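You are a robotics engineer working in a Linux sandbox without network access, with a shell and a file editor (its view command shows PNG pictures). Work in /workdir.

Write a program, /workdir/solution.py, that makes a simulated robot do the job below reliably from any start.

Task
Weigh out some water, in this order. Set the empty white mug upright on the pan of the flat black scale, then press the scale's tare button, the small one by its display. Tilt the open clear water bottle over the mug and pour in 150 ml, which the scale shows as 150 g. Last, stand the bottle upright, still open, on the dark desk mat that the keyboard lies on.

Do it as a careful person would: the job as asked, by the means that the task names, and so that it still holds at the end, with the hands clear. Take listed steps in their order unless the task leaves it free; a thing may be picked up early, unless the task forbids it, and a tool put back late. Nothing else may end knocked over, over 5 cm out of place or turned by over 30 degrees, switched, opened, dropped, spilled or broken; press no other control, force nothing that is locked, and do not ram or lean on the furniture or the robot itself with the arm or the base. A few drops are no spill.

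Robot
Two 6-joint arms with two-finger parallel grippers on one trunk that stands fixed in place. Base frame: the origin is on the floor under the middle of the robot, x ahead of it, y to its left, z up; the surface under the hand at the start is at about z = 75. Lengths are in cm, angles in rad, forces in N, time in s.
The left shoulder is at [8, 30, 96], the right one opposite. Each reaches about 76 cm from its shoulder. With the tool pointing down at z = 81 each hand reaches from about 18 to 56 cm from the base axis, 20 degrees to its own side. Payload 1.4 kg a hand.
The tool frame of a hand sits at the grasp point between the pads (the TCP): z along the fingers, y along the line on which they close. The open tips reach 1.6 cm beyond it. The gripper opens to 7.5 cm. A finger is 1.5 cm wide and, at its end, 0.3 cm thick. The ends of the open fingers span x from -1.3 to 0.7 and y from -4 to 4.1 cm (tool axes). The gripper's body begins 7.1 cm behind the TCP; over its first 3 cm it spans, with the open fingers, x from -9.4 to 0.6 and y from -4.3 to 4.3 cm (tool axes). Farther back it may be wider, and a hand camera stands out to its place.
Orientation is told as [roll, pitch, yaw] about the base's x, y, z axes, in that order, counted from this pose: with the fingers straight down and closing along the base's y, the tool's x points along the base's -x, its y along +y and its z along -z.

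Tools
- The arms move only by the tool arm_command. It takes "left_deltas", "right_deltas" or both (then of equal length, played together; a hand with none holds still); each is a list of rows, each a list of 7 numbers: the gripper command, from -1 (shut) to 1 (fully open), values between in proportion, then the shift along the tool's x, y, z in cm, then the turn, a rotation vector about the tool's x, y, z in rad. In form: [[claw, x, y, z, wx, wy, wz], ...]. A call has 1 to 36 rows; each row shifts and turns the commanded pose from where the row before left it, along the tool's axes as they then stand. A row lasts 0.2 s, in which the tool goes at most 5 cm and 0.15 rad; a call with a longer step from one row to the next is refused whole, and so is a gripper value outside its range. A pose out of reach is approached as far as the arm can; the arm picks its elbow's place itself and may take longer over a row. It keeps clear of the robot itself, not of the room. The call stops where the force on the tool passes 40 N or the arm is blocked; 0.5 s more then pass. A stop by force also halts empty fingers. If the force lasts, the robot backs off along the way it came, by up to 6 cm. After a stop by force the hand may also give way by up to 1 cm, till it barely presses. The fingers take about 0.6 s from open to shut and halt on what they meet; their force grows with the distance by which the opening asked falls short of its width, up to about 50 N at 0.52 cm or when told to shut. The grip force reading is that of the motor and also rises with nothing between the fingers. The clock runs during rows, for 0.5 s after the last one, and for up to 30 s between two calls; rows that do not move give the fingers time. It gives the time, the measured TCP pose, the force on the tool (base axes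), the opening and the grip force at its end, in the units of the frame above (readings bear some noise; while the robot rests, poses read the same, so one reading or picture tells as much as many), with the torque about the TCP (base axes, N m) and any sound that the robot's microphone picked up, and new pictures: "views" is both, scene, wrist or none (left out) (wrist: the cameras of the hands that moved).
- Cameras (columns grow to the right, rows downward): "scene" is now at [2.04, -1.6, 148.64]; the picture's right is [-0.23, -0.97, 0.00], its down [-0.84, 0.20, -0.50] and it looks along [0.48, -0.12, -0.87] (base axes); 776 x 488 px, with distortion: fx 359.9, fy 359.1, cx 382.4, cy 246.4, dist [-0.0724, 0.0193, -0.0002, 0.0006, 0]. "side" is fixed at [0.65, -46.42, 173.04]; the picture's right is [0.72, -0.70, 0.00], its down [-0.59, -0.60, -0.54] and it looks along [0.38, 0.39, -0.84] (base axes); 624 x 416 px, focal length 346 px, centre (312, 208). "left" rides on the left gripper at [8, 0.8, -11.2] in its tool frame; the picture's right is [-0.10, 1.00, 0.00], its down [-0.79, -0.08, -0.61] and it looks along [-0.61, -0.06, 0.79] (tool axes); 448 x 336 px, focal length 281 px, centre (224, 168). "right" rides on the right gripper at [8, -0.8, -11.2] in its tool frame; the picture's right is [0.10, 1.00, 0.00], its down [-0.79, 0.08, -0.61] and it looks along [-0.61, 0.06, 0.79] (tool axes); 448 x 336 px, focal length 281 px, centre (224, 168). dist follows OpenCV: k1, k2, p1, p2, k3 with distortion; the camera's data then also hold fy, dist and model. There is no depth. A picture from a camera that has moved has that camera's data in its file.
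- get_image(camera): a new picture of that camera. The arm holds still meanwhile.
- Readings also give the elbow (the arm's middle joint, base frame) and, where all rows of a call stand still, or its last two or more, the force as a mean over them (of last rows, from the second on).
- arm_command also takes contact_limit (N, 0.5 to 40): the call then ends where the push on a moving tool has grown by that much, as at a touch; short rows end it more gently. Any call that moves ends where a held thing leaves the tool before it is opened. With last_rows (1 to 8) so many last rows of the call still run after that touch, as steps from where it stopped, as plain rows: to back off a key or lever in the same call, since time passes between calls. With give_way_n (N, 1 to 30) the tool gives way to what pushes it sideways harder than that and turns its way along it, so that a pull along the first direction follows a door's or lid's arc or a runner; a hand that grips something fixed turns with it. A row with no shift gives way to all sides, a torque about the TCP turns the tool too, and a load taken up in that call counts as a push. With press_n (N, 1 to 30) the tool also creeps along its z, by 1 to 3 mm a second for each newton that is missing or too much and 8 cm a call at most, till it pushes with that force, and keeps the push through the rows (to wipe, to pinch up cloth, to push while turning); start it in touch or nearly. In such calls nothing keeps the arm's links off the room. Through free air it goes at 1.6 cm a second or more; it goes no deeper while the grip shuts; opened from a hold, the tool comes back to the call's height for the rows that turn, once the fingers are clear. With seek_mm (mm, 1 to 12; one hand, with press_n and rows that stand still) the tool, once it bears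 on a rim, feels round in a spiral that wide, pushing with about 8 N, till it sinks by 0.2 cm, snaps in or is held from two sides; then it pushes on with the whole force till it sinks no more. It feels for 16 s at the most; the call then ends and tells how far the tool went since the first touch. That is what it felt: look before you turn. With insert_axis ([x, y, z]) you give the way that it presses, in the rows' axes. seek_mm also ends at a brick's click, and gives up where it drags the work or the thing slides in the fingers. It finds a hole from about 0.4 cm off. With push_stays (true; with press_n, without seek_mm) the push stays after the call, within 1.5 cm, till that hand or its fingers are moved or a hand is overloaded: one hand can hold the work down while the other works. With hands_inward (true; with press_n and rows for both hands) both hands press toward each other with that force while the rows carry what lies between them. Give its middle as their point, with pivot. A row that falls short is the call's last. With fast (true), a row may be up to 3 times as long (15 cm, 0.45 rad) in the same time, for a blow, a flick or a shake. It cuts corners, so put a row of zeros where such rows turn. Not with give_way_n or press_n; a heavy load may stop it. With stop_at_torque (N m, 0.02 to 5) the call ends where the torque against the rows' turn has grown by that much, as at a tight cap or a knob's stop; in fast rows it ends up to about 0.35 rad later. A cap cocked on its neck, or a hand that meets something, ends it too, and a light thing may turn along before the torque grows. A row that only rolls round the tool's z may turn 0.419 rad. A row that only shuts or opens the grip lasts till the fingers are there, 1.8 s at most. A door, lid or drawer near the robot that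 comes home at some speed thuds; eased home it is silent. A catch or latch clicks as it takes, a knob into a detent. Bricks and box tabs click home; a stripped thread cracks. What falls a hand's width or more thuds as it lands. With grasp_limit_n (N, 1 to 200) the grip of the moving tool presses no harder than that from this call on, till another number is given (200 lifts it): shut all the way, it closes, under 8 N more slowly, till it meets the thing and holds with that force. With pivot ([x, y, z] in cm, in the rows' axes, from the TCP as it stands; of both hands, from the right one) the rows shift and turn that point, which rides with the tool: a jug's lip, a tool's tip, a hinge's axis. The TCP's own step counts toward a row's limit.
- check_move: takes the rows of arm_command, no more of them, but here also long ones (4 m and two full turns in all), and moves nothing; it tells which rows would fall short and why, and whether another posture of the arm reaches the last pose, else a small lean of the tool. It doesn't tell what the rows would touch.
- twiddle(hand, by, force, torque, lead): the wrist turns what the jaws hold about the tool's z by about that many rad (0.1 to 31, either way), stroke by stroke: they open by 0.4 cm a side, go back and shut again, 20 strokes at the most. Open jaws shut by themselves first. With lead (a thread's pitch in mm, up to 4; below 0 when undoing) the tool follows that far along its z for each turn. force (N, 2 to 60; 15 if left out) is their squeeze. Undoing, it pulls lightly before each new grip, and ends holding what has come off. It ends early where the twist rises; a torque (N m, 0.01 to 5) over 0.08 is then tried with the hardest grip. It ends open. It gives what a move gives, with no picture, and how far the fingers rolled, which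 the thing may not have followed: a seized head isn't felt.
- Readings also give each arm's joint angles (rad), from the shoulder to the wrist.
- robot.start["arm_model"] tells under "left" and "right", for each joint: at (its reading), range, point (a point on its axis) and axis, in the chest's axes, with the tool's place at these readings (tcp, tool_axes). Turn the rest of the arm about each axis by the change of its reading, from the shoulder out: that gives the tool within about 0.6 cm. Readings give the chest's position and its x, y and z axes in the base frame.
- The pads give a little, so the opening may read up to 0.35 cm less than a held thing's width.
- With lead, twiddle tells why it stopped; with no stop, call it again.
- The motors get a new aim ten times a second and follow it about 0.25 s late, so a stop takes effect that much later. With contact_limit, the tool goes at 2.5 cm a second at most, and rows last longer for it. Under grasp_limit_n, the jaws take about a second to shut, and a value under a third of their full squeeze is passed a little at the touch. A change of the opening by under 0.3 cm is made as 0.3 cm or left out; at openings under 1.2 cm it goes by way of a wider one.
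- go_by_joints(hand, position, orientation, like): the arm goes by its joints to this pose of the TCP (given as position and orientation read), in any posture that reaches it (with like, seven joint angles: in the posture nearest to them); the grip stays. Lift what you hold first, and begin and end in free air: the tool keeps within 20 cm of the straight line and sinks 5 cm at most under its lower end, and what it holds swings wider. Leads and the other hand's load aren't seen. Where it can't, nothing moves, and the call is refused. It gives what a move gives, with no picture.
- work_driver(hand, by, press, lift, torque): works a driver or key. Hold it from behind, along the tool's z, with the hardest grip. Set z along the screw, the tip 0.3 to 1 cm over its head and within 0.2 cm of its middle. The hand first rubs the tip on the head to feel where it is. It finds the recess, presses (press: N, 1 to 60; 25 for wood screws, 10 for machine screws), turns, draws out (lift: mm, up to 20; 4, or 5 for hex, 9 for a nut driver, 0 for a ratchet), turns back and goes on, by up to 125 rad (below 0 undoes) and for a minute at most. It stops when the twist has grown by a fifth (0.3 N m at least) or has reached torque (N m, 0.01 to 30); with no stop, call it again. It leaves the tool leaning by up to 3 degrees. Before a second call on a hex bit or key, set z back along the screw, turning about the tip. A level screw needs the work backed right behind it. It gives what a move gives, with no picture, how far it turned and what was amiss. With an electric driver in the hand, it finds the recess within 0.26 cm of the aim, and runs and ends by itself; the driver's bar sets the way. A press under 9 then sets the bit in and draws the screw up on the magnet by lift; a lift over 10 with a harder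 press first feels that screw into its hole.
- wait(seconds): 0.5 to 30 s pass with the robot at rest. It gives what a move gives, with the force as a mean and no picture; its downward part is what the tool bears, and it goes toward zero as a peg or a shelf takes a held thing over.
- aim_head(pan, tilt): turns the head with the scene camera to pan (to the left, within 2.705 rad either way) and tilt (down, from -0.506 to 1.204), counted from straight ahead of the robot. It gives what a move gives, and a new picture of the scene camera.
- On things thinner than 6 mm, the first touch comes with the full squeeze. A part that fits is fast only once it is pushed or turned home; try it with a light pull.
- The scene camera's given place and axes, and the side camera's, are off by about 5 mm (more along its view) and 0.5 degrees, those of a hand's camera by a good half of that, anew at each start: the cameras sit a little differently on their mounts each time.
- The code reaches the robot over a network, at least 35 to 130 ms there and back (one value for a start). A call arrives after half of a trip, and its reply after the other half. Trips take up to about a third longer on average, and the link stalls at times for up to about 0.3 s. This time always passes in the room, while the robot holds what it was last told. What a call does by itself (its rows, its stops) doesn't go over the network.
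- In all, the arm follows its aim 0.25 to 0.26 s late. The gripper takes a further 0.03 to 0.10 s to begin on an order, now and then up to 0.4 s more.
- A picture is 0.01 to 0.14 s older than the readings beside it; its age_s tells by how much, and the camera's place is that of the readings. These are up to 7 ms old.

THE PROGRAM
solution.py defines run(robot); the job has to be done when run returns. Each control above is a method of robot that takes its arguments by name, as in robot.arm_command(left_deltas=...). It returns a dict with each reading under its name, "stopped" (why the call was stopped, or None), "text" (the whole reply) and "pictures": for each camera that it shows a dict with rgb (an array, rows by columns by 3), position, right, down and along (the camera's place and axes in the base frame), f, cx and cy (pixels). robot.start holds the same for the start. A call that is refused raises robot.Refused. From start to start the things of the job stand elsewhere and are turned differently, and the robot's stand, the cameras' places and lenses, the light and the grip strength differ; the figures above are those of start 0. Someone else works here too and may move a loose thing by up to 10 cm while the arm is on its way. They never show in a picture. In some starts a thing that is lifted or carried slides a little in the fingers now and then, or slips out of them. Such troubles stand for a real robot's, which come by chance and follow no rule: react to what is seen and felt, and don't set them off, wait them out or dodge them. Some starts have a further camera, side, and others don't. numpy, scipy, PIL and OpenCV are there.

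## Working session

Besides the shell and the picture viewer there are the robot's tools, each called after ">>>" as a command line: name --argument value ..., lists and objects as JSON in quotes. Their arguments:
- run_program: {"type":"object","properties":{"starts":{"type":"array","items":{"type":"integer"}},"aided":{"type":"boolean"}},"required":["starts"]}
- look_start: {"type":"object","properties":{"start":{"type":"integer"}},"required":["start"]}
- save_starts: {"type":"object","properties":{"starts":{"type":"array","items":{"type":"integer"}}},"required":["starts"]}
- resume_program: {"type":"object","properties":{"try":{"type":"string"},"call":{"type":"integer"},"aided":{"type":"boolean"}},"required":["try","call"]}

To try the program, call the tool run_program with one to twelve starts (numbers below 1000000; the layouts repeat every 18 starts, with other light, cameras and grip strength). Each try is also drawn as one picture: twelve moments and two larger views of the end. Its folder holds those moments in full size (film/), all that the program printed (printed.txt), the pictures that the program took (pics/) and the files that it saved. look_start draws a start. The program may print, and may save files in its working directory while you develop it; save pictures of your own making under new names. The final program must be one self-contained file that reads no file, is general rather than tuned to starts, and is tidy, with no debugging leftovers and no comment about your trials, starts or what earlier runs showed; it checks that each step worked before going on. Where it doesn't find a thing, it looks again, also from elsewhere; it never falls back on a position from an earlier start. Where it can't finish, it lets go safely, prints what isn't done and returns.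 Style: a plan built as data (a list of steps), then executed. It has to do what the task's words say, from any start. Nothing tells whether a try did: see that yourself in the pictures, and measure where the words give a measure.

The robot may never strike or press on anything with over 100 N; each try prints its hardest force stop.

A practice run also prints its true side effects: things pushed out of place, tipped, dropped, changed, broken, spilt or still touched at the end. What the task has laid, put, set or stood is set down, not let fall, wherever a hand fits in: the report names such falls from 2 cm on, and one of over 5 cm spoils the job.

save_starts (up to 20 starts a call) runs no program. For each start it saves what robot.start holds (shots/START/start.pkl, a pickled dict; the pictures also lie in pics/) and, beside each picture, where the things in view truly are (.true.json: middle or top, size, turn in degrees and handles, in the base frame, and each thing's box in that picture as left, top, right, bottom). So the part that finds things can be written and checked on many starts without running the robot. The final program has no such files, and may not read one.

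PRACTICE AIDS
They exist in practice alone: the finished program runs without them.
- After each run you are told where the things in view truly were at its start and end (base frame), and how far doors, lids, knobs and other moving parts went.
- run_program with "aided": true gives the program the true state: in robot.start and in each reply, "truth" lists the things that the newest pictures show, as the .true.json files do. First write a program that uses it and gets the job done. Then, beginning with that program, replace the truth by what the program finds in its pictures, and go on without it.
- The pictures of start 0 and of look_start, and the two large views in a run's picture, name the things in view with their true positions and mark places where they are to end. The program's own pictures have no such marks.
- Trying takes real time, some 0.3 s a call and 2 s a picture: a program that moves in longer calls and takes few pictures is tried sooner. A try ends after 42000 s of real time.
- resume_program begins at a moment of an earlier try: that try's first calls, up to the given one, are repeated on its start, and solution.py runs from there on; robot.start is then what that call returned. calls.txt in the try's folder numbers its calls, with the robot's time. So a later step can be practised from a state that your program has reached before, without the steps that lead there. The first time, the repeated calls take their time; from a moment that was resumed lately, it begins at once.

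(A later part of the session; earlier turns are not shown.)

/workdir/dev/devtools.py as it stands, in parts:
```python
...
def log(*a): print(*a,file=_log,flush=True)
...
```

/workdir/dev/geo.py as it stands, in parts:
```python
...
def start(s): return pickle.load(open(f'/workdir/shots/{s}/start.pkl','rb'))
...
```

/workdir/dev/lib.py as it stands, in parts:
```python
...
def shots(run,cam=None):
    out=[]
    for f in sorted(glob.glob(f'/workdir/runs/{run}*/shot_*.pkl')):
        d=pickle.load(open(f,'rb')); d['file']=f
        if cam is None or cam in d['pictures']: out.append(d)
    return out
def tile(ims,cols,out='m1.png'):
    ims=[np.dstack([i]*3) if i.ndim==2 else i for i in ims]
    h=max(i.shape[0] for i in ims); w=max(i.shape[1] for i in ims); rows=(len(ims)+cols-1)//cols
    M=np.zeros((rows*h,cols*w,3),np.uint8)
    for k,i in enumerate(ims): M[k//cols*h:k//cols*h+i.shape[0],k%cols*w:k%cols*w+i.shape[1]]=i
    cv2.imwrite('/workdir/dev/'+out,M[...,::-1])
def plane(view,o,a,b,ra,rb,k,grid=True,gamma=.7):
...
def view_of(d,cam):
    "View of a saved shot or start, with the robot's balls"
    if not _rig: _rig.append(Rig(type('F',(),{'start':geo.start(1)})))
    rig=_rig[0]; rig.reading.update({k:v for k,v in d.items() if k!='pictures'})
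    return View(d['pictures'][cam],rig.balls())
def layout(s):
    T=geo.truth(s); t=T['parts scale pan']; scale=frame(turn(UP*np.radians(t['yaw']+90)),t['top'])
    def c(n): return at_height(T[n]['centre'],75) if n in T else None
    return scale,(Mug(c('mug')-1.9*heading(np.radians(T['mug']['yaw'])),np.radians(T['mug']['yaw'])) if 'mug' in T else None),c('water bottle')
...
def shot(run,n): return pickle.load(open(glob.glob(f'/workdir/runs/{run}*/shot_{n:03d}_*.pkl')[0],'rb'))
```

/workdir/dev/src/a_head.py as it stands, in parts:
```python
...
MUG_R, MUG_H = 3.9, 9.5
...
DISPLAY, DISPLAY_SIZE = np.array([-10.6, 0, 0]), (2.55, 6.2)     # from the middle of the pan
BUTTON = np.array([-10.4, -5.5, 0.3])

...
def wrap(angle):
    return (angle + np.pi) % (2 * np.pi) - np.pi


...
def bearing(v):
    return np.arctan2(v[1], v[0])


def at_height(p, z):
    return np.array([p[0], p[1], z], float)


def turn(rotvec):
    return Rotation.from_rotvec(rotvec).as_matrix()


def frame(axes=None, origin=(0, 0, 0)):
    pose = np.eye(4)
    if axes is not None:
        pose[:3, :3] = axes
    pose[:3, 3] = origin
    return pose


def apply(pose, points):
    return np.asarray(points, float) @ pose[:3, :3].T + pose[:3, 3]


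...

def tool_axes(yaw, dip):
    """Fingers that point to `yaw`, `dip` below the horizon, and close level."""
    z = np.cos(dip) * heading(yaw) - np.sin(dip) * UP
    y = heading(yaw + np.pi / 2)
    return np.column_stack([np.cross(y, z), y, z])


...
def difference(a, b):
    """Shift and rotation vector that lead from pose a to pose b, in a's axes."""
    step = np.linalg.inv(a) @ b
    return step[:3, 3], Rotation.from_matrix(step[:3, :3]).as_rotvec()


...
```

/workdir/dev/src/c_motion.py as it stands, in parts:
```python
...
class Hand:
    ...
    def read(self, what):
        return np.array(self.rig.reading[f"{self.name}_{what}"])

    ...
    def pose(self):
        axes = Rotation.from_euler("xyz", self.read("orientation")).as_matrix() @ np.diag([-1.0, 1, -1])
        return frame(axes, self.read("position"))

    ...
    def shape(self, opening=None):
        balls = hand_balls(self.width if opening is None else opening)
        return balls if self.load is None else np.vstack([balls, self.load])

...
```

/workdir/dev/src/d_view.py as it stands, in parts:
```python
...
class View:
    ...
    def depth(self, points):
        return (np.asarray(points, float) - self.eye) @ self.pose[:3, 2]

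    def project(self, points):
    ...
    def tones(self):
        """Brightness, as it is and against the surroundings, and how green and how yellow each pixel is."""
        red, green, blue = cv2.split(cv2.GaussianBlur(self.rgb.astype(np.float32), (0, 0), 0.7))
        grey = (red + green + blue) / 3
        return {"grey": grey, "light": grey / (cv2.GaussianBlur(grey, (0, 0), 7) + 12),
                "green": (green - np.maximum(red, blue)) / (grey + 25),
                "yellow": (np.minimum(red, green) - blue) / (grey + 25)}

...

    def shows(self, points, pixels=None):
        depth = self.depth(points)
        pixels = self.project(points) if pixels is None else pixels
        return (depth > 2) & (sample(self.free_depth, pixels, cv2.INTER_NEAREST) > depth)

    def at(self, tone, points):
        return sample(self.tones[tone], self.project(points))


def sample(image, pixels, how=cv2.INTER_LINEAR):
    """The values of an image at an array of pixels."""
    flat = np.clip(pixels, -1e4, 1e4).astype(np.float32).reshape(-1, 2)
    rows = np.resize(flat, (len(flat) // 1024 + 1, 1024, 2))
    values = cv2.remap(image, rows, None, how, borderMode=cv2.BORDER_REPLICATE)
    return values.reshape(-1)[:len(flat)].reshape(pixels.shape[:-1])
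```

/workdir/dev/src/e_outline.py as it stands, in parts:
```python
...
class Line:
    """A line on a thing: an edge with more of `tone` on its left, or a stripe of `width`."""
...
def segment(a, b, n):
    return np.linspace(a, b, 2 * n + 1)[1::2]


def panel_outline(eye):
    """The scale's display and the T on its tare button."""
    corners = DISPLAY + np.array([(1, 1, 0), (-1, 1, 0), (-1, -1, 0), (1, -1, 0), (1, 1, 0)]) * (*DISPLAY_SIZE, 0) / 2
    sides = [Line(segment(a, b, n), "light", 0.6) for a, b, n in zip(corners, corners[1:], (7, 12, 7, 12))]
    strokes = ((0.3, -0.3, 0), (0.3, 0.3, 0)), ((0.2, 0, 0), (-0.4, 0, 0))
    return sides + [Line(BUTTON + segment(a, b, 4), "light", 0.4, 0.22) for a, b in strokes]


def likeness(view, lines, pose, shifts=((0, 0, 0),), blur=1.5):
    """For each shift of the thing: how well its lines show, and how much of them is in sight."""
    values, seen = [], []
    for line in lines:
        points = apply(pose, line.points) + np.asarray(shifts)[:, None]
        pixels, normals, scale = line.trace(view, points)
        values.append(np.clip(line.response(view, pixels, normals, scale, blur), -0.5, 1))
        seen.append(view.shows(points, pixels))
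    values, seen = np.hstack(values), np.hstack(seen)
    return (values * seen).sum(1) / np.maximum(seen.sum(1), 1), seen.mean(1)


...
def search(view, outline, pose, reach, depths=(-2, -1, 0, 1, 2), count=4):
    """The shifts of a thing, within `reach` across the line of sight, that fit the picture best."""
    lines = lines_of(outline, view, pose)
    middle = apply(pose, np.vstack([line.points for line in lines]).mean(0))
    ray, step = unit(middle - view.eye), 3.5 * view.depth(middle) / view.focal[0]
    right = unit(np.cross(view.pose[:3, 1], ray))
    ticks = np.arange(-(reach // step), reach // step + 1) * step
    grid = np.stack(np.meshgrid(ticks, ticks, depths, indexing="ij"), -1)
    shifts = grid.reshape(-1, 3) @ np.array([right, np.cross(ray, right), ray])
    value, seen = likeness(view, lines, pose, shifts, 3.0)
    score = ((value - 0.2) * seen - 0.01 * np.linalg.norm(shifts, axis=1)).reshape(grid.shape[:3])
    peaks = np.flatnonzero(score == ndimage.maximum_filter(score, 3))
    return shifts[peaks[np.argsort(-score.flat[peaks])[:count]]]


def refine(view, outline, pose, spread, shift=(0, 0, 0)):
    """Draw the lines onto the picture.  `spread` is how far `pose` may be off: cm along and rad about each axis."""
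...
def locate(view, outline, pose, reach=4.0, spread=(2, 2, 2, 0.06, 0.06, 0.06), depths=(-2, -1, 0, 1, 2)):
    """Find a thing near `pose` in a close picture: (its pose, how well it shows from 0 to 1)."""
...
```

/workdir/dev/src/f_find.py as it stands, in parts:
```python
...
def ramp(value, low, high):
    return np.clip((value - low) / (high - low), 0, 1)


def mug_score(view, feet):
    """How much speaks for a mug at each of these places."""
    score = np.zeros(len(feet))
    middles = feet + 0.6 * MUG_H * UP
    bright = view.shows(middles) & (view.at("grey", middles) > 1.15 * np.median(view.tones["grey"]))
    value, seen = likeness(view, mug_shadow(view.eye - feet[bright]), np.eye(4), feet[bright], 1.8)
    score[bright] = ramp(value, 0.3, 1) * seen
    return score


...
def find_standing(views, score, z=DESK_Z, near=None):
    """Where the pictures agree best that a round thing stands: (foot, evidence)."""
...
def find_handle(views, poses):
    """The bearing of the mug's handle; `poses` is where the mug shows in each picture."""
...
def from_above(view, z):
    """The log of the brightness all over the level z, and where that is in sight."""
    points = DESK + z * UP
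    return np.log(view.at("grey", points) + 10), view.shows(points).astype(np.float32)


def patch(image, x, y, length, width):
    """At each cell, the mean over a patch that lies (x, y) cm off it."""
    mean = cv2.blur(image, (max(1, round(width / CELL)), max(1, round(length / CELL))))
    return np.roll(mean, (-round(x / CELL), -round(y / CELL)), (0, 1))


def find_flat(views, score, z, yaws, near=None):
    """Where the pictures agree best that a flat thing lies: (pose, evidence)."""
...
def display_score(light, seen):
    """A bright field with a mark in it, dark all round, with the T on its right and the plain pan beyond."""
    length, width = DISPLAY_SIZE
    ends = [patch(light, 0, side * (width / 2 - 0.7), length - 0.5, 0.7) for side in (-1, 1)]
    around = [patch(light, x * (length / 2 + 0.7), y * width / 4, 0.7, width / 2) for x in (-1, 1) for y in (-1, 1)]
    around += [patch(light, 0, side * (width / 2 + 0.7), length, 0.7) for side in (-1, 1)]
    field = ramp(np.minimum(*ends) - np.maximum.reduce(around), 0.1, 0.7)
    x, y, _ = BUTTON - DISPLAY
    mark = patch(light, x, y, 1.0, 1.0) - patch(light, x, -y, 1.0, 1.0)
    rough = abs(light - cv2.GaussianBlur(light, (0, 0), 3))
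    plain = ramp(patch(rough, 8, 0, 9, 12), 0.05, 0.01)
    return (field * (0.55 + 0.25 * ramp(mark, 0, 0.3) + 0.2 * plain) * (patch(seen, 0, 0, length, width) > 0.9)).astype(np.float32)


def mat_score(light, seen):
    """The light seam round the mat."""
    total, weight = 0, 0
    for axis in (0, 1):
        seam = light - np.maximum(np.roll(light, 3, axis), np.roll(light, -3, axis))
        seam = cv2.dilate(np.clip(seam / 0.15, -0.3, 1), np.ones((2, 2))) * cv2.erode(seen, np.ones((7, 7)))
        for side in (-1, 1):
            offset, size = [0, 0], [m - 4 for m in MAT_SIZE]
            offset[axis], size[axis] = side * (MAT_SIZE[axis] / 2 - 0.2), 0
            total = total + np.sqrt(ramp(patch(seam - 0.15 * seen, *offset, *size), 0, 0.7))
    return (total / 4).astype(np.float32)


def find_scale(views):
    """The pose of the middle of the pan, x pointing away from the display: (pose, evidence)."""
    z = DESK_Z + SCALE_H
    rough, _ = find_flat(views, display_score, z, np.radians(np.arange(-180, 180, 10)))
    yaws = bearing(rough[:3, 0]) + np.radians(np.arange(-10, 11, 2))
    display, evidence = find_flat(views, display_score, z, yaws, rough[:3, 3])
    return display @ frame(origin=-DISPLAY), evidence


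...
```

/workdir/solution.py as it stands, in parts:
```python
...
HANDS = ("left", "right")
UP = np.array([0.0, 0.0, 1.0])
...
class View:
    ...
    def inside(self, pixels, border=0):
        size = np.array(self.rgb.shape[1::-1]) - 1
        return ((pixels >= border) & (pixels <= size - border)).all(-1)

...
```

```bash
cd /workdir/dev; cat > t10.py <<'E'
from lib import *
for s in range(int(sys.argv[1]),int(sys.argv[2])):
    st=geo.start(s); scale,mug,bot=layout(s); V=[view_of(st,c) for c in('scene','side')]; out=f'{s:2d} '; tt=[]
    mat=scale@frame(turn(UP*np.radians(-3)),(21.1,37.5,-1.5))
    for name,fn,T in(('scale',find_scale,scale),('mat',find_mat,mat)):
        out+=' ||'+name
        for vs in(V,V[:1]):
            t0=time.process_time(); f,ev=fn(vs); tt.append(time.process_time()-t0); d,r=difference(T,f)
            out+=f' |{np.linalg.norm(d):5.1f} {np.degrees(r[2]):4.0f} {ev:.2f}'
    print(out,np.array(tt[::2]),flush=True)
E
(python3 t10.py 0 18 > /tmp/a.txt & python3 t10.py 18 36 > /tmp/b.txt; wait; cat /tmp/a.txt /tmp/b.txt)
```

```text
 0  ||scale |  0.1    0 1.99 |  1.0   -6 1.00 ||mat |  0.6    2 0.84 |  0.9    2 0.40 [0.72 0.97]
 1  ||scale |  0.3   -4 1.13 |  0.7   -8 1.00 ||mat |  1.3    0 1.23 |  1.2    0 0.66 [0.66 0.97]
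 2  ||scale |  0.3   -2 1.64 |  1.4  -10 1.00 ||mat |  0.5    0 1.37 |  0.5    0 0.62 [0.65 0.97]
 3  ||scale |  1.0   -2 0.99 |  1.0   -2 0.99 ||mat |  0.6   -1 1.61 |  1.0   -1 0.89 [0.69 1.06]
 4  ||scale |  1.6   -2 1.00 |  1.6   -2 1.00 ||mat |  1.8   -1 1.05 |  1.6   -1 0.75 [0.65 0.97]
 5  ||scale |  0.7    0 1.34 |  1.3   -6 0.99 ||mat |  0.7   -1 1.38 |  1.5    0 0.63 [0.65 0.99]
 6  ||scale |  1.3   -6 1.00 |  1.3   -6 1.00 ||mat |  0.3   -1 1.07 |  0.3    0 0.70 [0.68 1.05]
 7  ||scale |  0.9   -4 2.00 |  1.5   -8 1.00 ||mat |  0.4    0 1.56 |  0.3   -1 0.78 [0.7  1.06]
 8  ||scale |  0.9   -2 1.99 |  0.9   -2 1.00 ||mat |  0.7   -1 1.26 |  0.7   -1 0.55 [0.65 0.99]
 9  ||scale |  1.4    0 1.76 |  2.8   -6 0.99 ||mat |  1.5   -1 0.90 |  1.8   -1 0.68 [0.69 1.  ]
10  ||scale |  0.9    1 1.96 |  1.4    1 0.98 ||mat |  1.1    1 0.79 | 75.8   16 0.35 [0.69 1.07]
11  ||scale |  0.4    0 1.85 |  0.4   -2 1.00 ||mat |  0.4   -1 1.48 |  0.7   -1 0.64 [0.71 1.05]
12  ||scale |  1.1   -6 1.76 |  1.4   -2 0.99 ||mat |  1.0    0 1.30 |  2.0   -2 0.61 [0.68 1.  ]
13  ||scale |  0.8   -2 1.79 |  2.6  -10 1.00 ||mat |  0.4    0 1.18 |  1.1    0 0.58 [0.66 1.09]
14  ||scale |  1.1   -2 1.95 |  0.8   -2 1.00 ||mat |  1.0   -1 1.35 |  1.0   -1 0.66 [0.67 1.08]
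15  ||scale | 46.5  -94 1.37 |  1.5   -2 0.99 ||mat |  0.6    0 1.42 |  1.5    0 0.61 [0.66 1.04]
16  ||scale |  0.5   -2 1.92 |  0.8   -2 0.98 ||mat |  0.9   -1 1.26 |  1.9   -1 0.56 [0.7  1.08]
17  ||scale |  1.6   -4 1.73 |  2.5   -8 0.98 ||mat |  0.9   -0 1.45 |  0.9   -0 0.61 [0.69 1.03]
18  ||scale | 48.7  -84 1.14 |  0.4   -6 1.00 ||mat |  0.9   -1 1.30 |  0.7   -1 0.65 [0.71 0.97]
19  ||scale |  0.9   -2 1.98 |  1.4   -8 1.00 ||mat |  0.8   -1 1.37 |  0.7    0 0.47 [0.65 0.98]
20  ||scale |  1.1   -4 1.97 |  0.7   -2 1.00 ||mat |  0.8   -1 1.27 |  1.1   -1 0.56 [0.65 0.98]
21  ||scale |  1.0    4 1.70 |  2.4  -12 1.00 ||mat |  1.0   -1 1.37 |  1.7   -1 0.83 [0.67 1.07]
22  ||scale |  1.8   -2 1.78 |  2.1   -2 1.00 ||mat |  1.6    2 0.97 | 35.4   -0 0.35 [0.65 1.  ]
23  ||scale |  1.0   -2 1.98 |  1.3   -2 1.00 ||mat |  0.3   -1 1.48 |  0.7   -1 0.67 [0.65 1.  ]
24  ||scale |  1.0   -2 1.74 |  0.9   -2 1.00 ||mat |  0.5   -1 1.30 |  0.8   -1 0.73 [0.68 1.06]
25  ||scale |  0.6   -2 2.00 |  0.8  -10 1.00 ||mat |  0.9   -1 1.51 |  0.7   -1 0.65 [0.71 1.04]
26  ||scale |  3.4   -8 1.00 |  3.4   -8 1.00 ||mat |  0.6   -1 1.27 |  1.3   -2 0.62 [0.66 0.99]
27  ||scale |  0.4    0 1.34 | 58.0 -100 0.80 ||mat |  0.3    0 1.24 |  0.6   -1 0.75 [0.68 1.  ]
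28  ||scale |  1.2   -1 1.60 |  2.3   -7 0.85 ||mat |  0.6   -1 0.84 | 49.6  -90 0.37 [0.68 1.06]
29  ||scale |  0.6   -2 1.46 | 56.1   -8 1.00 ||mat |  0.2   -1 1.35 |  0.9   -1 0.57 [0.72 1.06]
30  ||scale |  1.0   -2 1.98 |  1.0   -2 1.00 ||mat |  0.3    0 1.37 |  0.3    1 0.52 [0.68 1.  ]
31  ||scale |  0.9   -2 1.97 |  0.6   -2 1.00 ||mat |  0.9    0 1.52 |  0.7   -1 0.64 [0.67 1.04]
32  ||scale |  0.3   -2 1.98 |  0.7   -2 1.00 ||mat |  0.5    0 1.44 |  0.5   -1 0.66 [0.7  1.08]
33  ||scale |  0.6   -2 1.99 |  0.6  -10 1.00 ||mat |  0.7    0 1.41 |  1.1    0 0.69 [0.73 1.06]
34  ||scale |  1.3   -6 1.99 |  2.4  -12 1.00 ||mat |  0.6   -1 1.41 |  1.4   -1 0.65 [0.69 1.04]
35  ||scale |  0.0    0 1.32 |  1.9  -10 1.00 ||mat |  1.3   -1 1.24 |  1.8   -1 0.68 [0.65 1.06]
```

```bash
cd /workdir/dev; cat > t9.py <<'E'
from lib import *
ims=[]
for s,vs in((15,2),(18,2),(27,1),(29,1),(26,1),(1,2)):
    st=geo.start(s); scale,mug,bot=layout(s); V=[view_of(st,c) for c in('scene','side')][:vs]; f,ev=find_scale(V)
    for P in(f,scale):
        for v in V:
            im=plane(v,P[:3,3],-P[:3,1],-P[:3,0],(-12,12),(-12,16),9,False,1); cv2.putText(im,f'{s} {"false" if P is f else "true"}',(2,11),0,.4,(255,255,0)); ims.append(im)
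tile(ims,6)
E
python3 t9.py
```

```text
(no output)
```

View /workdir/dev/m1.png

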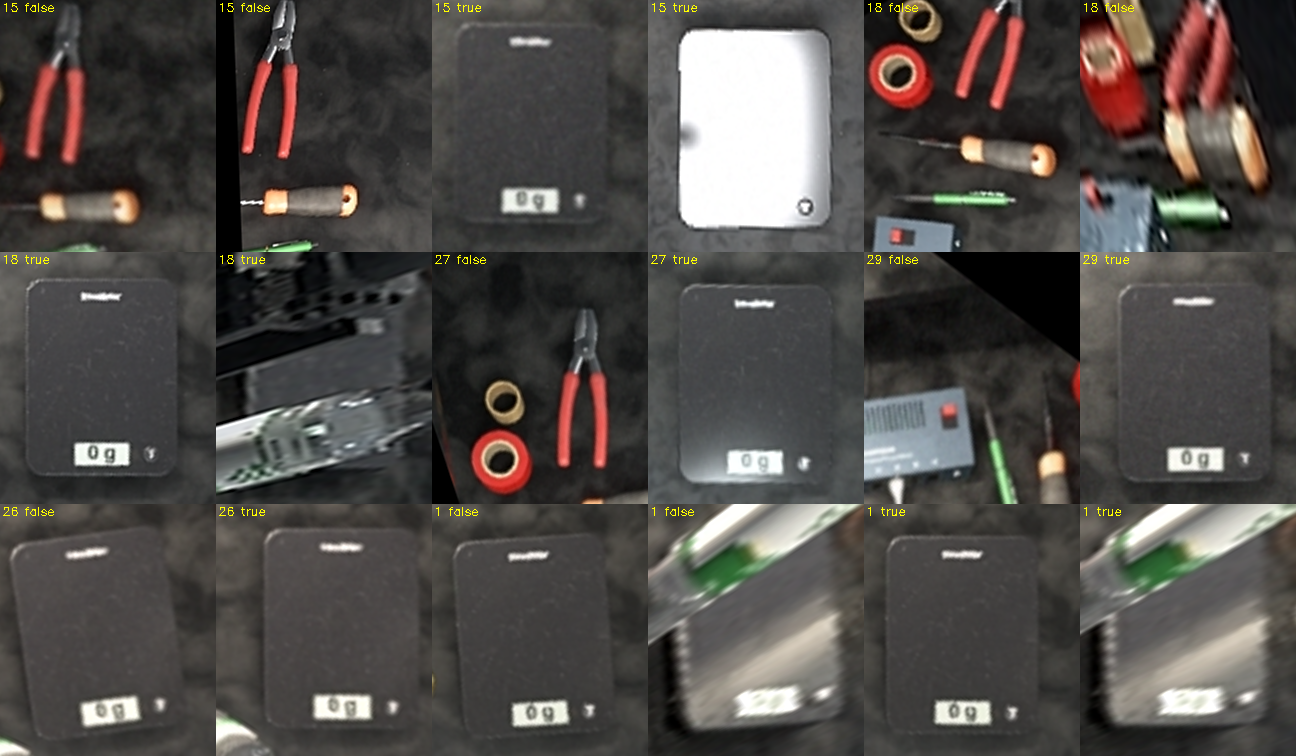

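```bash
cd /workdir/dev; python3 - <<'E'
p='src/f_find.py'; s=open(p).read()
s=s.replace('''    middles = feet + 0.6 * MUG_H * UP
    bright = view.shows(middles) & (view.at("grey", middles) > 1.15 * np.median(view.tones["grey"]))
''','''    white, pixels = view.tones["white"], view.project(feet + MUG_H * UP)
    bright = sample(cv2.dilate(white, np.ones((35, 35))), pixels) > max(110, 1.4 * np.median(white))
    bright &= (view.depth(feet) > 10) & view.inside(pixels)
''')
s=s.replace('np.log(view.at("grey", points) + 10)','np.log(view.at("white", points) + 10)')
s=s.replace('''    mark = patch(light, x, y, 1.0, 1.0) - patch(light, x, -y, 1.0, 1.0)
    rough = abs(light - cv2.GaussianBlur(light, (0, 0), 3))
    plain = ramp(patch(rough, 8, 0, 9, 12), 0.05, 0.01)
    return (field * (0.55 + 0.25 * ramp(mark, 0, 0.3) + 0.2 * plain) * (patch(seen, 0, 0, length, width) > 0.9)).astype(np.float32)
''','''    mark = ramp(patch(light, x, y, 1.0, 1.0) - patch(light, x, -y, 1.0, 1.0), 0, 0.3)
    detail = light - cv2.GaussianBlur(light, (0, 0), 3)
    logo = ramp(patch(cv2.dilate(detail, np.ones((3, 1))), LOGO[0] - DISPLAY[0], 0, 0, 5), 0.03, 0.3)
    plain = ramp(patch(abs(detail), 8, 0, 9, 12), 0.05, 0.015)
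    return field * (0.3 + 0.25 * mark + 0.2 * logo + 0.25 * plain) * (patch(seen, 0, 0, length + 2, width + 2) > 0.9)
''').replace("    return (total / 4).astype(np.float32)","    return total / 4")
s=s.replace('''    rough, _ = find_flat(views, display_score, z, np.radians(np.arange(-180, 180, 10)))
    yaws = bearing(rough[:3, 0]) + np.radians(np.arange(-10, 11, 2))
    display, evidence = find_flat(views, display_score, z, yaws, rough[:3, 3])
    return display @ frame(origin=-DISPLAY), evidence
''','''    display, evidence = find_flat(views, display_score, z, np.radians(np.arange(-180, 180, 7.5)))
    fits = [locate(view, scale_outline, display @ frame(origin=-DISPLAY), 1.5, (2, 2, 0.05, 0.002, 0.002, 0.2), (0,)) for view in views]
    return level(max(fits, key=lambda fit: fit[1])[0], z), evidence
''')
open(p,'w').write(s)
p='src/e_outline.py'; s=open(p).read()
s=s.replace('''def likeness(''','''def scale_outline(eye):
    return [*panel_outline(eye), Line(LOGO + segment((0, -2, 0), (0, 2, 0), 8), "light", 0.3, 0.6)]


def likeness(''')
open(p,'w').write(s)
p='src/a_head.py'; s=open(p).read()
s=s.replace("BUTTON = np.array([-10.4, -5.5, 0.3])","BUTTON, LOGO = np.array([-10.4, -5.5, 0.3]), np.array([7.2, 0, 0])")
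s=s.replace('''def tool_axes(''','''def level(pose, z=None):
    """The pose set upright, at height z if that is given."""
    return frame(turn(bearing(pose[:3, 0]) * UP), at_height(pose[:3, 3], pose[2, 3] if z is None else z))


def tool_axes(''')
open(p,'w').write(s)
p='src/d_view.py'; s=open(p).read()
s=s.replace('''        return {"grey": grey, "light": grey / (cv2.GaussianBlur(grey, (0, 0), 7) + 12),
''','''        return {"grey": grey, "light": grey / (cv2.GaussianBlur(grey, (0, 0), 7) + 12),
                "white": np.minimum(np.minimum(red, green), blue),
''').replace('''    def shows(self''','''    def inside(self, pixels):
        return ((pixels >= 0) & (pixels < self.rgb.shape[1::-1])).all(-1)

    def shows(self''')
open(p,'w').write(s)
E
cat > t8.py <<'E'
from lib import *
for s in range(int(sys.argv[1]),int(sys.argv[2])):
    st=geo.start(s); scale,mug,bot=layout(s); V=[view_of(st,c) for c in('scene','side')]; out=f'{s:2d} '; tt=[]
    for vs in(V,V[:1]):
        t=mug.foot;o=mug_score
        t0=time.process_time(); f,ev=find_standing(vs,o); tt.append(time.process_time()-t0)
        oth=find_standing(vs,lambda v,F:o(v,F)*(np.linalg.norm(F-t,axis=1)>5))[1]
        out+=f' |{np.linalg.norm(f-t):5.1f} {ev:.2f} ({oth:.2f})'
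        out+='%4d'%np.degrees(wrap(find_handle(vs,[locate(v,mug_shadow,frame(None,f),1.5,(2,2,.05,.002,.002,.002),(0,))[0] for v in vs])-mug.handle))
    for vs in(V,V[:1]):
        t0=time.process_time(); f,ev=find_scale(vs); tt.append(time.process_time()-t0); d,r=difference(scale,f)
        out+=f' |{np.linalg.norm(d):5.1f} {np.degrees(r[2]):4.0f} {ev:.2f}'
    print(out,np.array(tt[::2]),flush=True)
E
(python3 t8.py 0 18 > /tmp/a.txt & python3 t8.py 18 36 > /tmp/b.txt; wait; cat /tmp/a.txt /tmp/b.txt)
```

```text
 0  |  0.3 1.34 (0.43)  -3 |  0.5 0.94 (0.19)  -3 |  0.7   -2 1.96 |  0.7   -2 1.00 [0.91 0.86]
 1  |  0.4 1.58 (0.47)  -1 |  1.2 0.80 (0.39)  -1 |  1.1   -1 1.10 |  1.0   -2 1.00 [0.92 0.82]
 2  |  0.5 1.64 (0.37)   3 |  1.2 0.95 (0.37)  -2 |  1.0   -2 1.56 |  1.0   -2 1.00 [0.69 0.83]
 3  |  0.1 1.46 (0.39)-168 |  0.5 0.69 (0.39) -60 |  0.8   -2 1.00 |  0.8   -2 1.00 [0.79 0.84]
 4  |  1.3 0.64 (0.27)  -2 |  1.3 0.54 (0.26)  -2 |  1.4   -0 1.00 |  1.4   -0 1.00 [0.76 0.86]
 5  |  0.5 1.67 (0.34)   2 |  1.2 0.90 (0.34)   2 |  1.0   -1 1.34 |  1.0   -2 1.00 [0.53 0.82]
 6  |  0.6 1.02 (0.27)  -1 |  0.6 0.90 (0.27)  -1 |  0.3   -1 1.00 |  0.3   -1 1.00 [0.7  0.87]
 7  |  0.3 1.45 (0.22)   1 |  0.3 0.59 (0.20)   1 |  0.2   -1 2.00 |  0.6   -2 1.00 [0.71 0.79]
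 8  |  0.9 1.49 (0.36)  -6 |  0.5 0.74 (0.26) 114 |  1.1   -1 2.00 |  0.8   -2 1.00 [0.7  0.83]
 9  |  0.9 1.01 (0.45)  -1 |  1.1 0.95 (0.22)  -1 |  0.9   -1 1.78 |  1.9   -1 1.00 [0.81 0.84]
10  |  0.9 1.04 (0.32)  -3 |  1.2 0.68 (0.31)   2 |  0.4   -1 1.80 |  0.7   -1 0.81 [0.55 0.78]
11  |  0.8 1.36 (0.46)   0 |  1.2 0.86 (0.36)   0 |  1.1   -1 1.82 |  1.1   -2 1.00 [0.69 0.83]
12  |  1.0 1.38 (0.34)   0 |  1.7 0.95 (0.34)   0 |  0.1   -1 1.75 |  1.8   -3 1.00 [0.68 0.91]
13  |  0.2 1.17 (0.27)   0 |  0.9 0.37 (0.18)   0 |  0.3   -2 1.80 |  1.3   -2 1.00 [0.74 0.86]
14  |  0.9 1.41 (0.36)   0 |  0.8 0.59 (0.36)   0 |  1.5   -1 1.91 |  1.0   -2 1.00 [0.67 0.81]
15  |  0.6 1.78 (0.39)   1 |  0.9 0.91 (0.39)  -4 |  0.8   -2 1.00 |  0.8   -2 1.00 [0.62 0.79]
16  |  1.0 1.48 (0.31)  -1 |  1.8 0.87 (0.22)  -1 |  0.2   -1 1.91 |  1.3   -2 0.99 [0.58 0.8 ]
17  |  0.7 1.39 (0.41)   0 |  1.8 0.89 (0.41)   0 |  0.3   -1 1.76 |  1.7   -2 1.00 [0.69 0.77]
18  |  0.5 1.83 (0.54)  -3 |  0.8 0.94 (0.27)  -3 |  0.5   -1 1.02 |  0.5   -2 1.00 [0.91 0.79]
19  |  0.9 1.23 (0.20)  -1 |  1.0 0.91 (0.20)  -1 |  0.8   -2 1.88 |  0.8   -1 1.00 [0.69 0.86]
20  |  1.3 1.61 (0.27)   3 |  1.2 0.91 (0.18)  45 |  1.0   -1 1.98 |  1.0   -2 1.00 [0.71 0.83]
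21  |  0.7 1.52 (0.44)   0 |  1.4 0.95 (0.25)   0 |  1.5   -2 1.71 |  1.7   -1 1.00 [0.66 0.79]
22  |  1.8 1.42 (0.24)  -2 |  1.3 0.65 (0.24) 154 |  1.6    0 1.80 |  1.4   -1 1.00 [0.61 0.89]
23  |  0.3 1.31 (0.34)   2 |  0.7 0.89 (0.34)   2 |  0.4   -1 2.00 |  0.8   -1 1.00 [0.73 0.85]
24  |  1.0 0.82 (0.36)  -1 |  1.1 0.79 (0.36)  -1 |  1.2   -2 1.50 |  1.3   -2 1.00 [0.74 0.79]
25  |  0.8 1.35 (0.33)   1 |  0.8 0.87 (0.33)   1 |  0.6   -1 2.00 |  0.4   -2 1.00 [0.66 0.79]
26  |  0.5 0.83 (0.40)   0 |  2.3 0.61 (0.40)   0 |  2.4   -2 1.00 |  2.4   -2 1.00 [0.8  0.89]
27  |  0.8 1.21 (0.35) -37 |  1.2 0.93 (0.23)  -1 |  0.7   -2 0.80 |  0.8   -1 0.52 [0.81 0.83]
28  |  0.6 0.91 (0.35)  -3 |  1.3 0.91 (0.21)  -3 |  1.3   -2 1.35 |  1.4   -1 0.62 [0.55 0.87]
29  |  0.3 1.50 (0.19)   4 |  1.0 0.88 (0.17)   4 |  1.1   -1 1.49 |  1.1   -1 1.00 [0.74 0.83]
30  |  0.6 1.59 (0.36)   0 |  0.5 0.86 (0.37)   0 |  0.5   -1 2.00 |  0.5   -1 1.00 [0.68 0.84]
31  |  0.9 1.12 (0.24)   0 |  0.5 0.51 (0.18)   0 |  1.1   -1 1.94 |  0.2   -2 1.00 [0.65 0.86]
32  |  0.3 1.63 (0.35)   0 |  0.3 0.65 (0.31)   0 |  0.4   -1 2.00 |  0.5   -2 1.00 [0.81 0.85]
33  |  0.3 1.86 (0.32)   1 |  0.9 0.94 (0.26)   1 |  0.7   -1 1.99 |  0.5   -2 1.00 [0.56 0.76]
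34  |  0.1 1.51 (0.49)  -1 |  0.7 0.86 (0.16)  -1 |  0.4   -1 1.94 |  1.0   -2 1.00 [0.66 0.8 ]
35  |  1.8 0.91 (0.38)   6 |  1.8 0.91 (0.38)   0 |  1.0   -1 1.21 |  1.6   -1 1.00 [0.67 0.76]
```

```bash
cd /workdir/dev; cat > t11.py <<'E'
from lib import *
scale=layout(1)[0]
lab=[0,0,4,6,7,7,14,18,22,25,26,27,29,31,32,35,40,42,45,47,59,68,74,79,82,84,89,92,95,93]+[93]*10+[94,95,96,97,106,113,118,121,124,128,129,130,131,132,145,153,158,163,166,171,171,172,174,176,189,199,204,209,211,213,213,213,209,211,213,213,213,213]
def rect(eye): return panel_outline(eye)[:4]
data=[]
for d,n in zip(shots('008','right'),lab):
    v=view_of(d,'right'); F=locate(v,rect,scale,1.5,depths=(0,))[0] if not data else refine(v,rect,data[0][1],(.3,.3,.3,.01,.01,.01)); data.append((v,F,n))
for run,k,n in(('007',29,300),('007',37,0),('007',39,0)):
    v=view_of(shot(run,k),'right'); data.append((v,locate(v,rect,scale)[0],n))
for d in shots('005'):
    for c in d['pictures']:
        if c in HANDS:
            v=view_of(d,c); F,q=locate(v,panel_outline,layout(4)[0]); print(os.path.basename(d['file']),round(q,2),np.degrees(difference(layout(4)[0],F)[1]),end='; ')
            if q>.8: data.append((v,refine(v,rect,F,(1,1,1,.03,.03,.05)),0))
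pickle.dump([(v.rgb,v.pose,F,n) for v,F,n in data],open('ocr.pkl','wb'))
ims=[]
for k in(2,3,7,8,15,21,44,56,64,70,78,79,80,*range(81,len(data))):
    v,F,n=data[k]; ims.append(plane(v,apply(F,DISPLAY+(0,0,0)),-F[:3,1],-F[:3,0],(-3.5,7),(-1.7,1.7),50,True,1))
tile(ims,3)
E
python3 t11.py
```

```text
shot_005_right.pkl 0.97 [-0.44 -0.18  2.5 ]; shot_008_right.pkl 0.94 [-0.4  -0.16  2.81]; shot_011_right.pkl 0.96 [0.06 0.42 2.73]; shot_014_right.pkl 0.42 [-1.82  0.2   1.12]; shot_016_right.pkl 0.97 [ 1.12 -0.99  2.07]; shot_018_right.pkl 0.96 [ 0.01 -0.39  1.69]; shot_020_right.pkl 0.97 [-0.12 -0.13  2.71]; shot_023_right.pkl 0.98 [ 0.21 -0.11  2.54]; shot_026_right.pkl 0.01 [ 0.75 -0.03 -0.46]; shot_031_left.pkl 0.96 [ 0.48 -0.27 -0.3 ]; shot_033_left.pkl 0.89 [-0.    0.35 -0.38]; shot_035_left.pkl 0.92 [ 0.2  -0.05  0.06]; shot_039_right.pkl 0.0 [0. 0. 0.]; Traceback (most recent call last):
  File "/workdir/dev/t11.py", line 13, in <module>
    v=view_of(d,c); F,q=locate(v,panel_outline,layout(4)[0]); print(os.path.basename(d['file']),round(q,2),np.degrees(difference(layout(4)[0],F)[1]),end='; ')
                        ~~~~~~^^^^^^^^^^^^^^^^^^^^^^^^^^^^^^
  File "/workdir/dev/src/e_outline.py", line 159, in locate
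    best = max(fits, key=quality)
ValueError: max() iterable argument is empty
```

View /workdir/dev/m1.png

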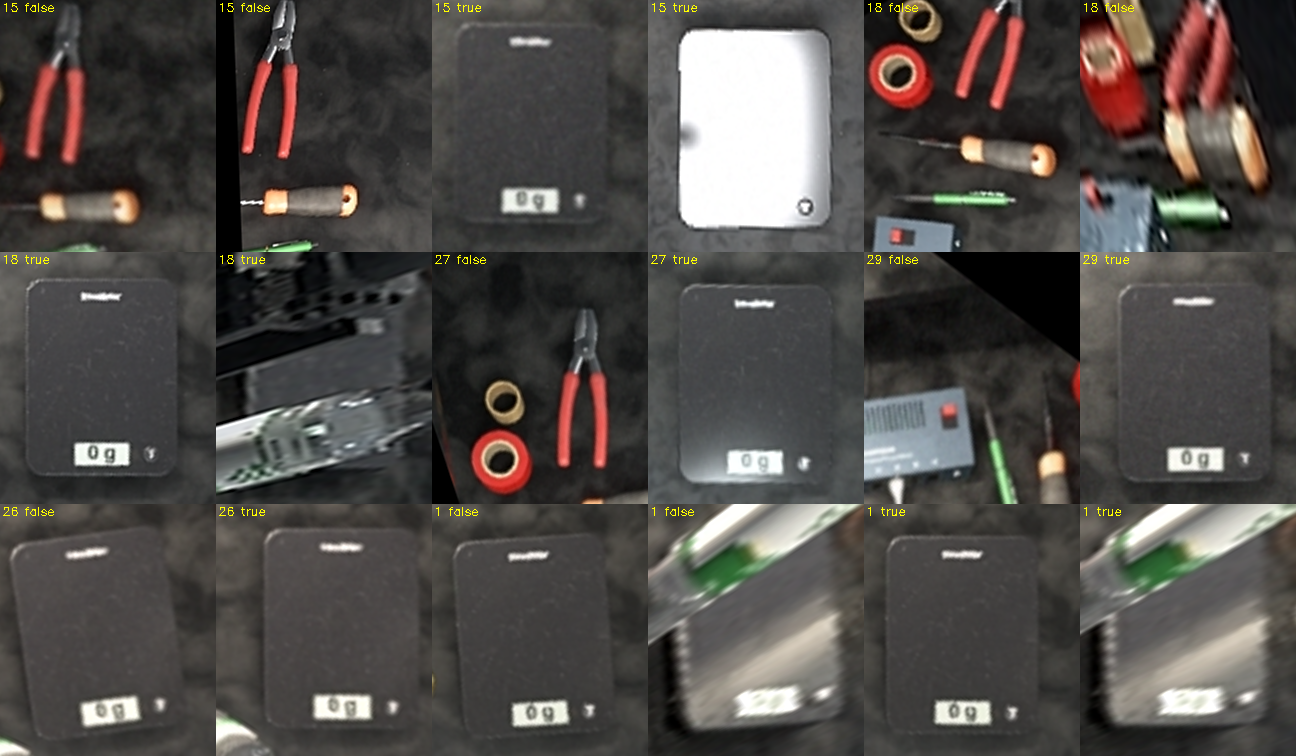

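```bash
cd /workdir/dev; sed -i 's|3.5 \* view.depth(middle) / view.focal\[0\]|3.5 * max(view.depth(middle), 8) / view.focal[0]|' src/e_outline.py; python3 t11.py >/dev/null
```

```text
(no output)
```

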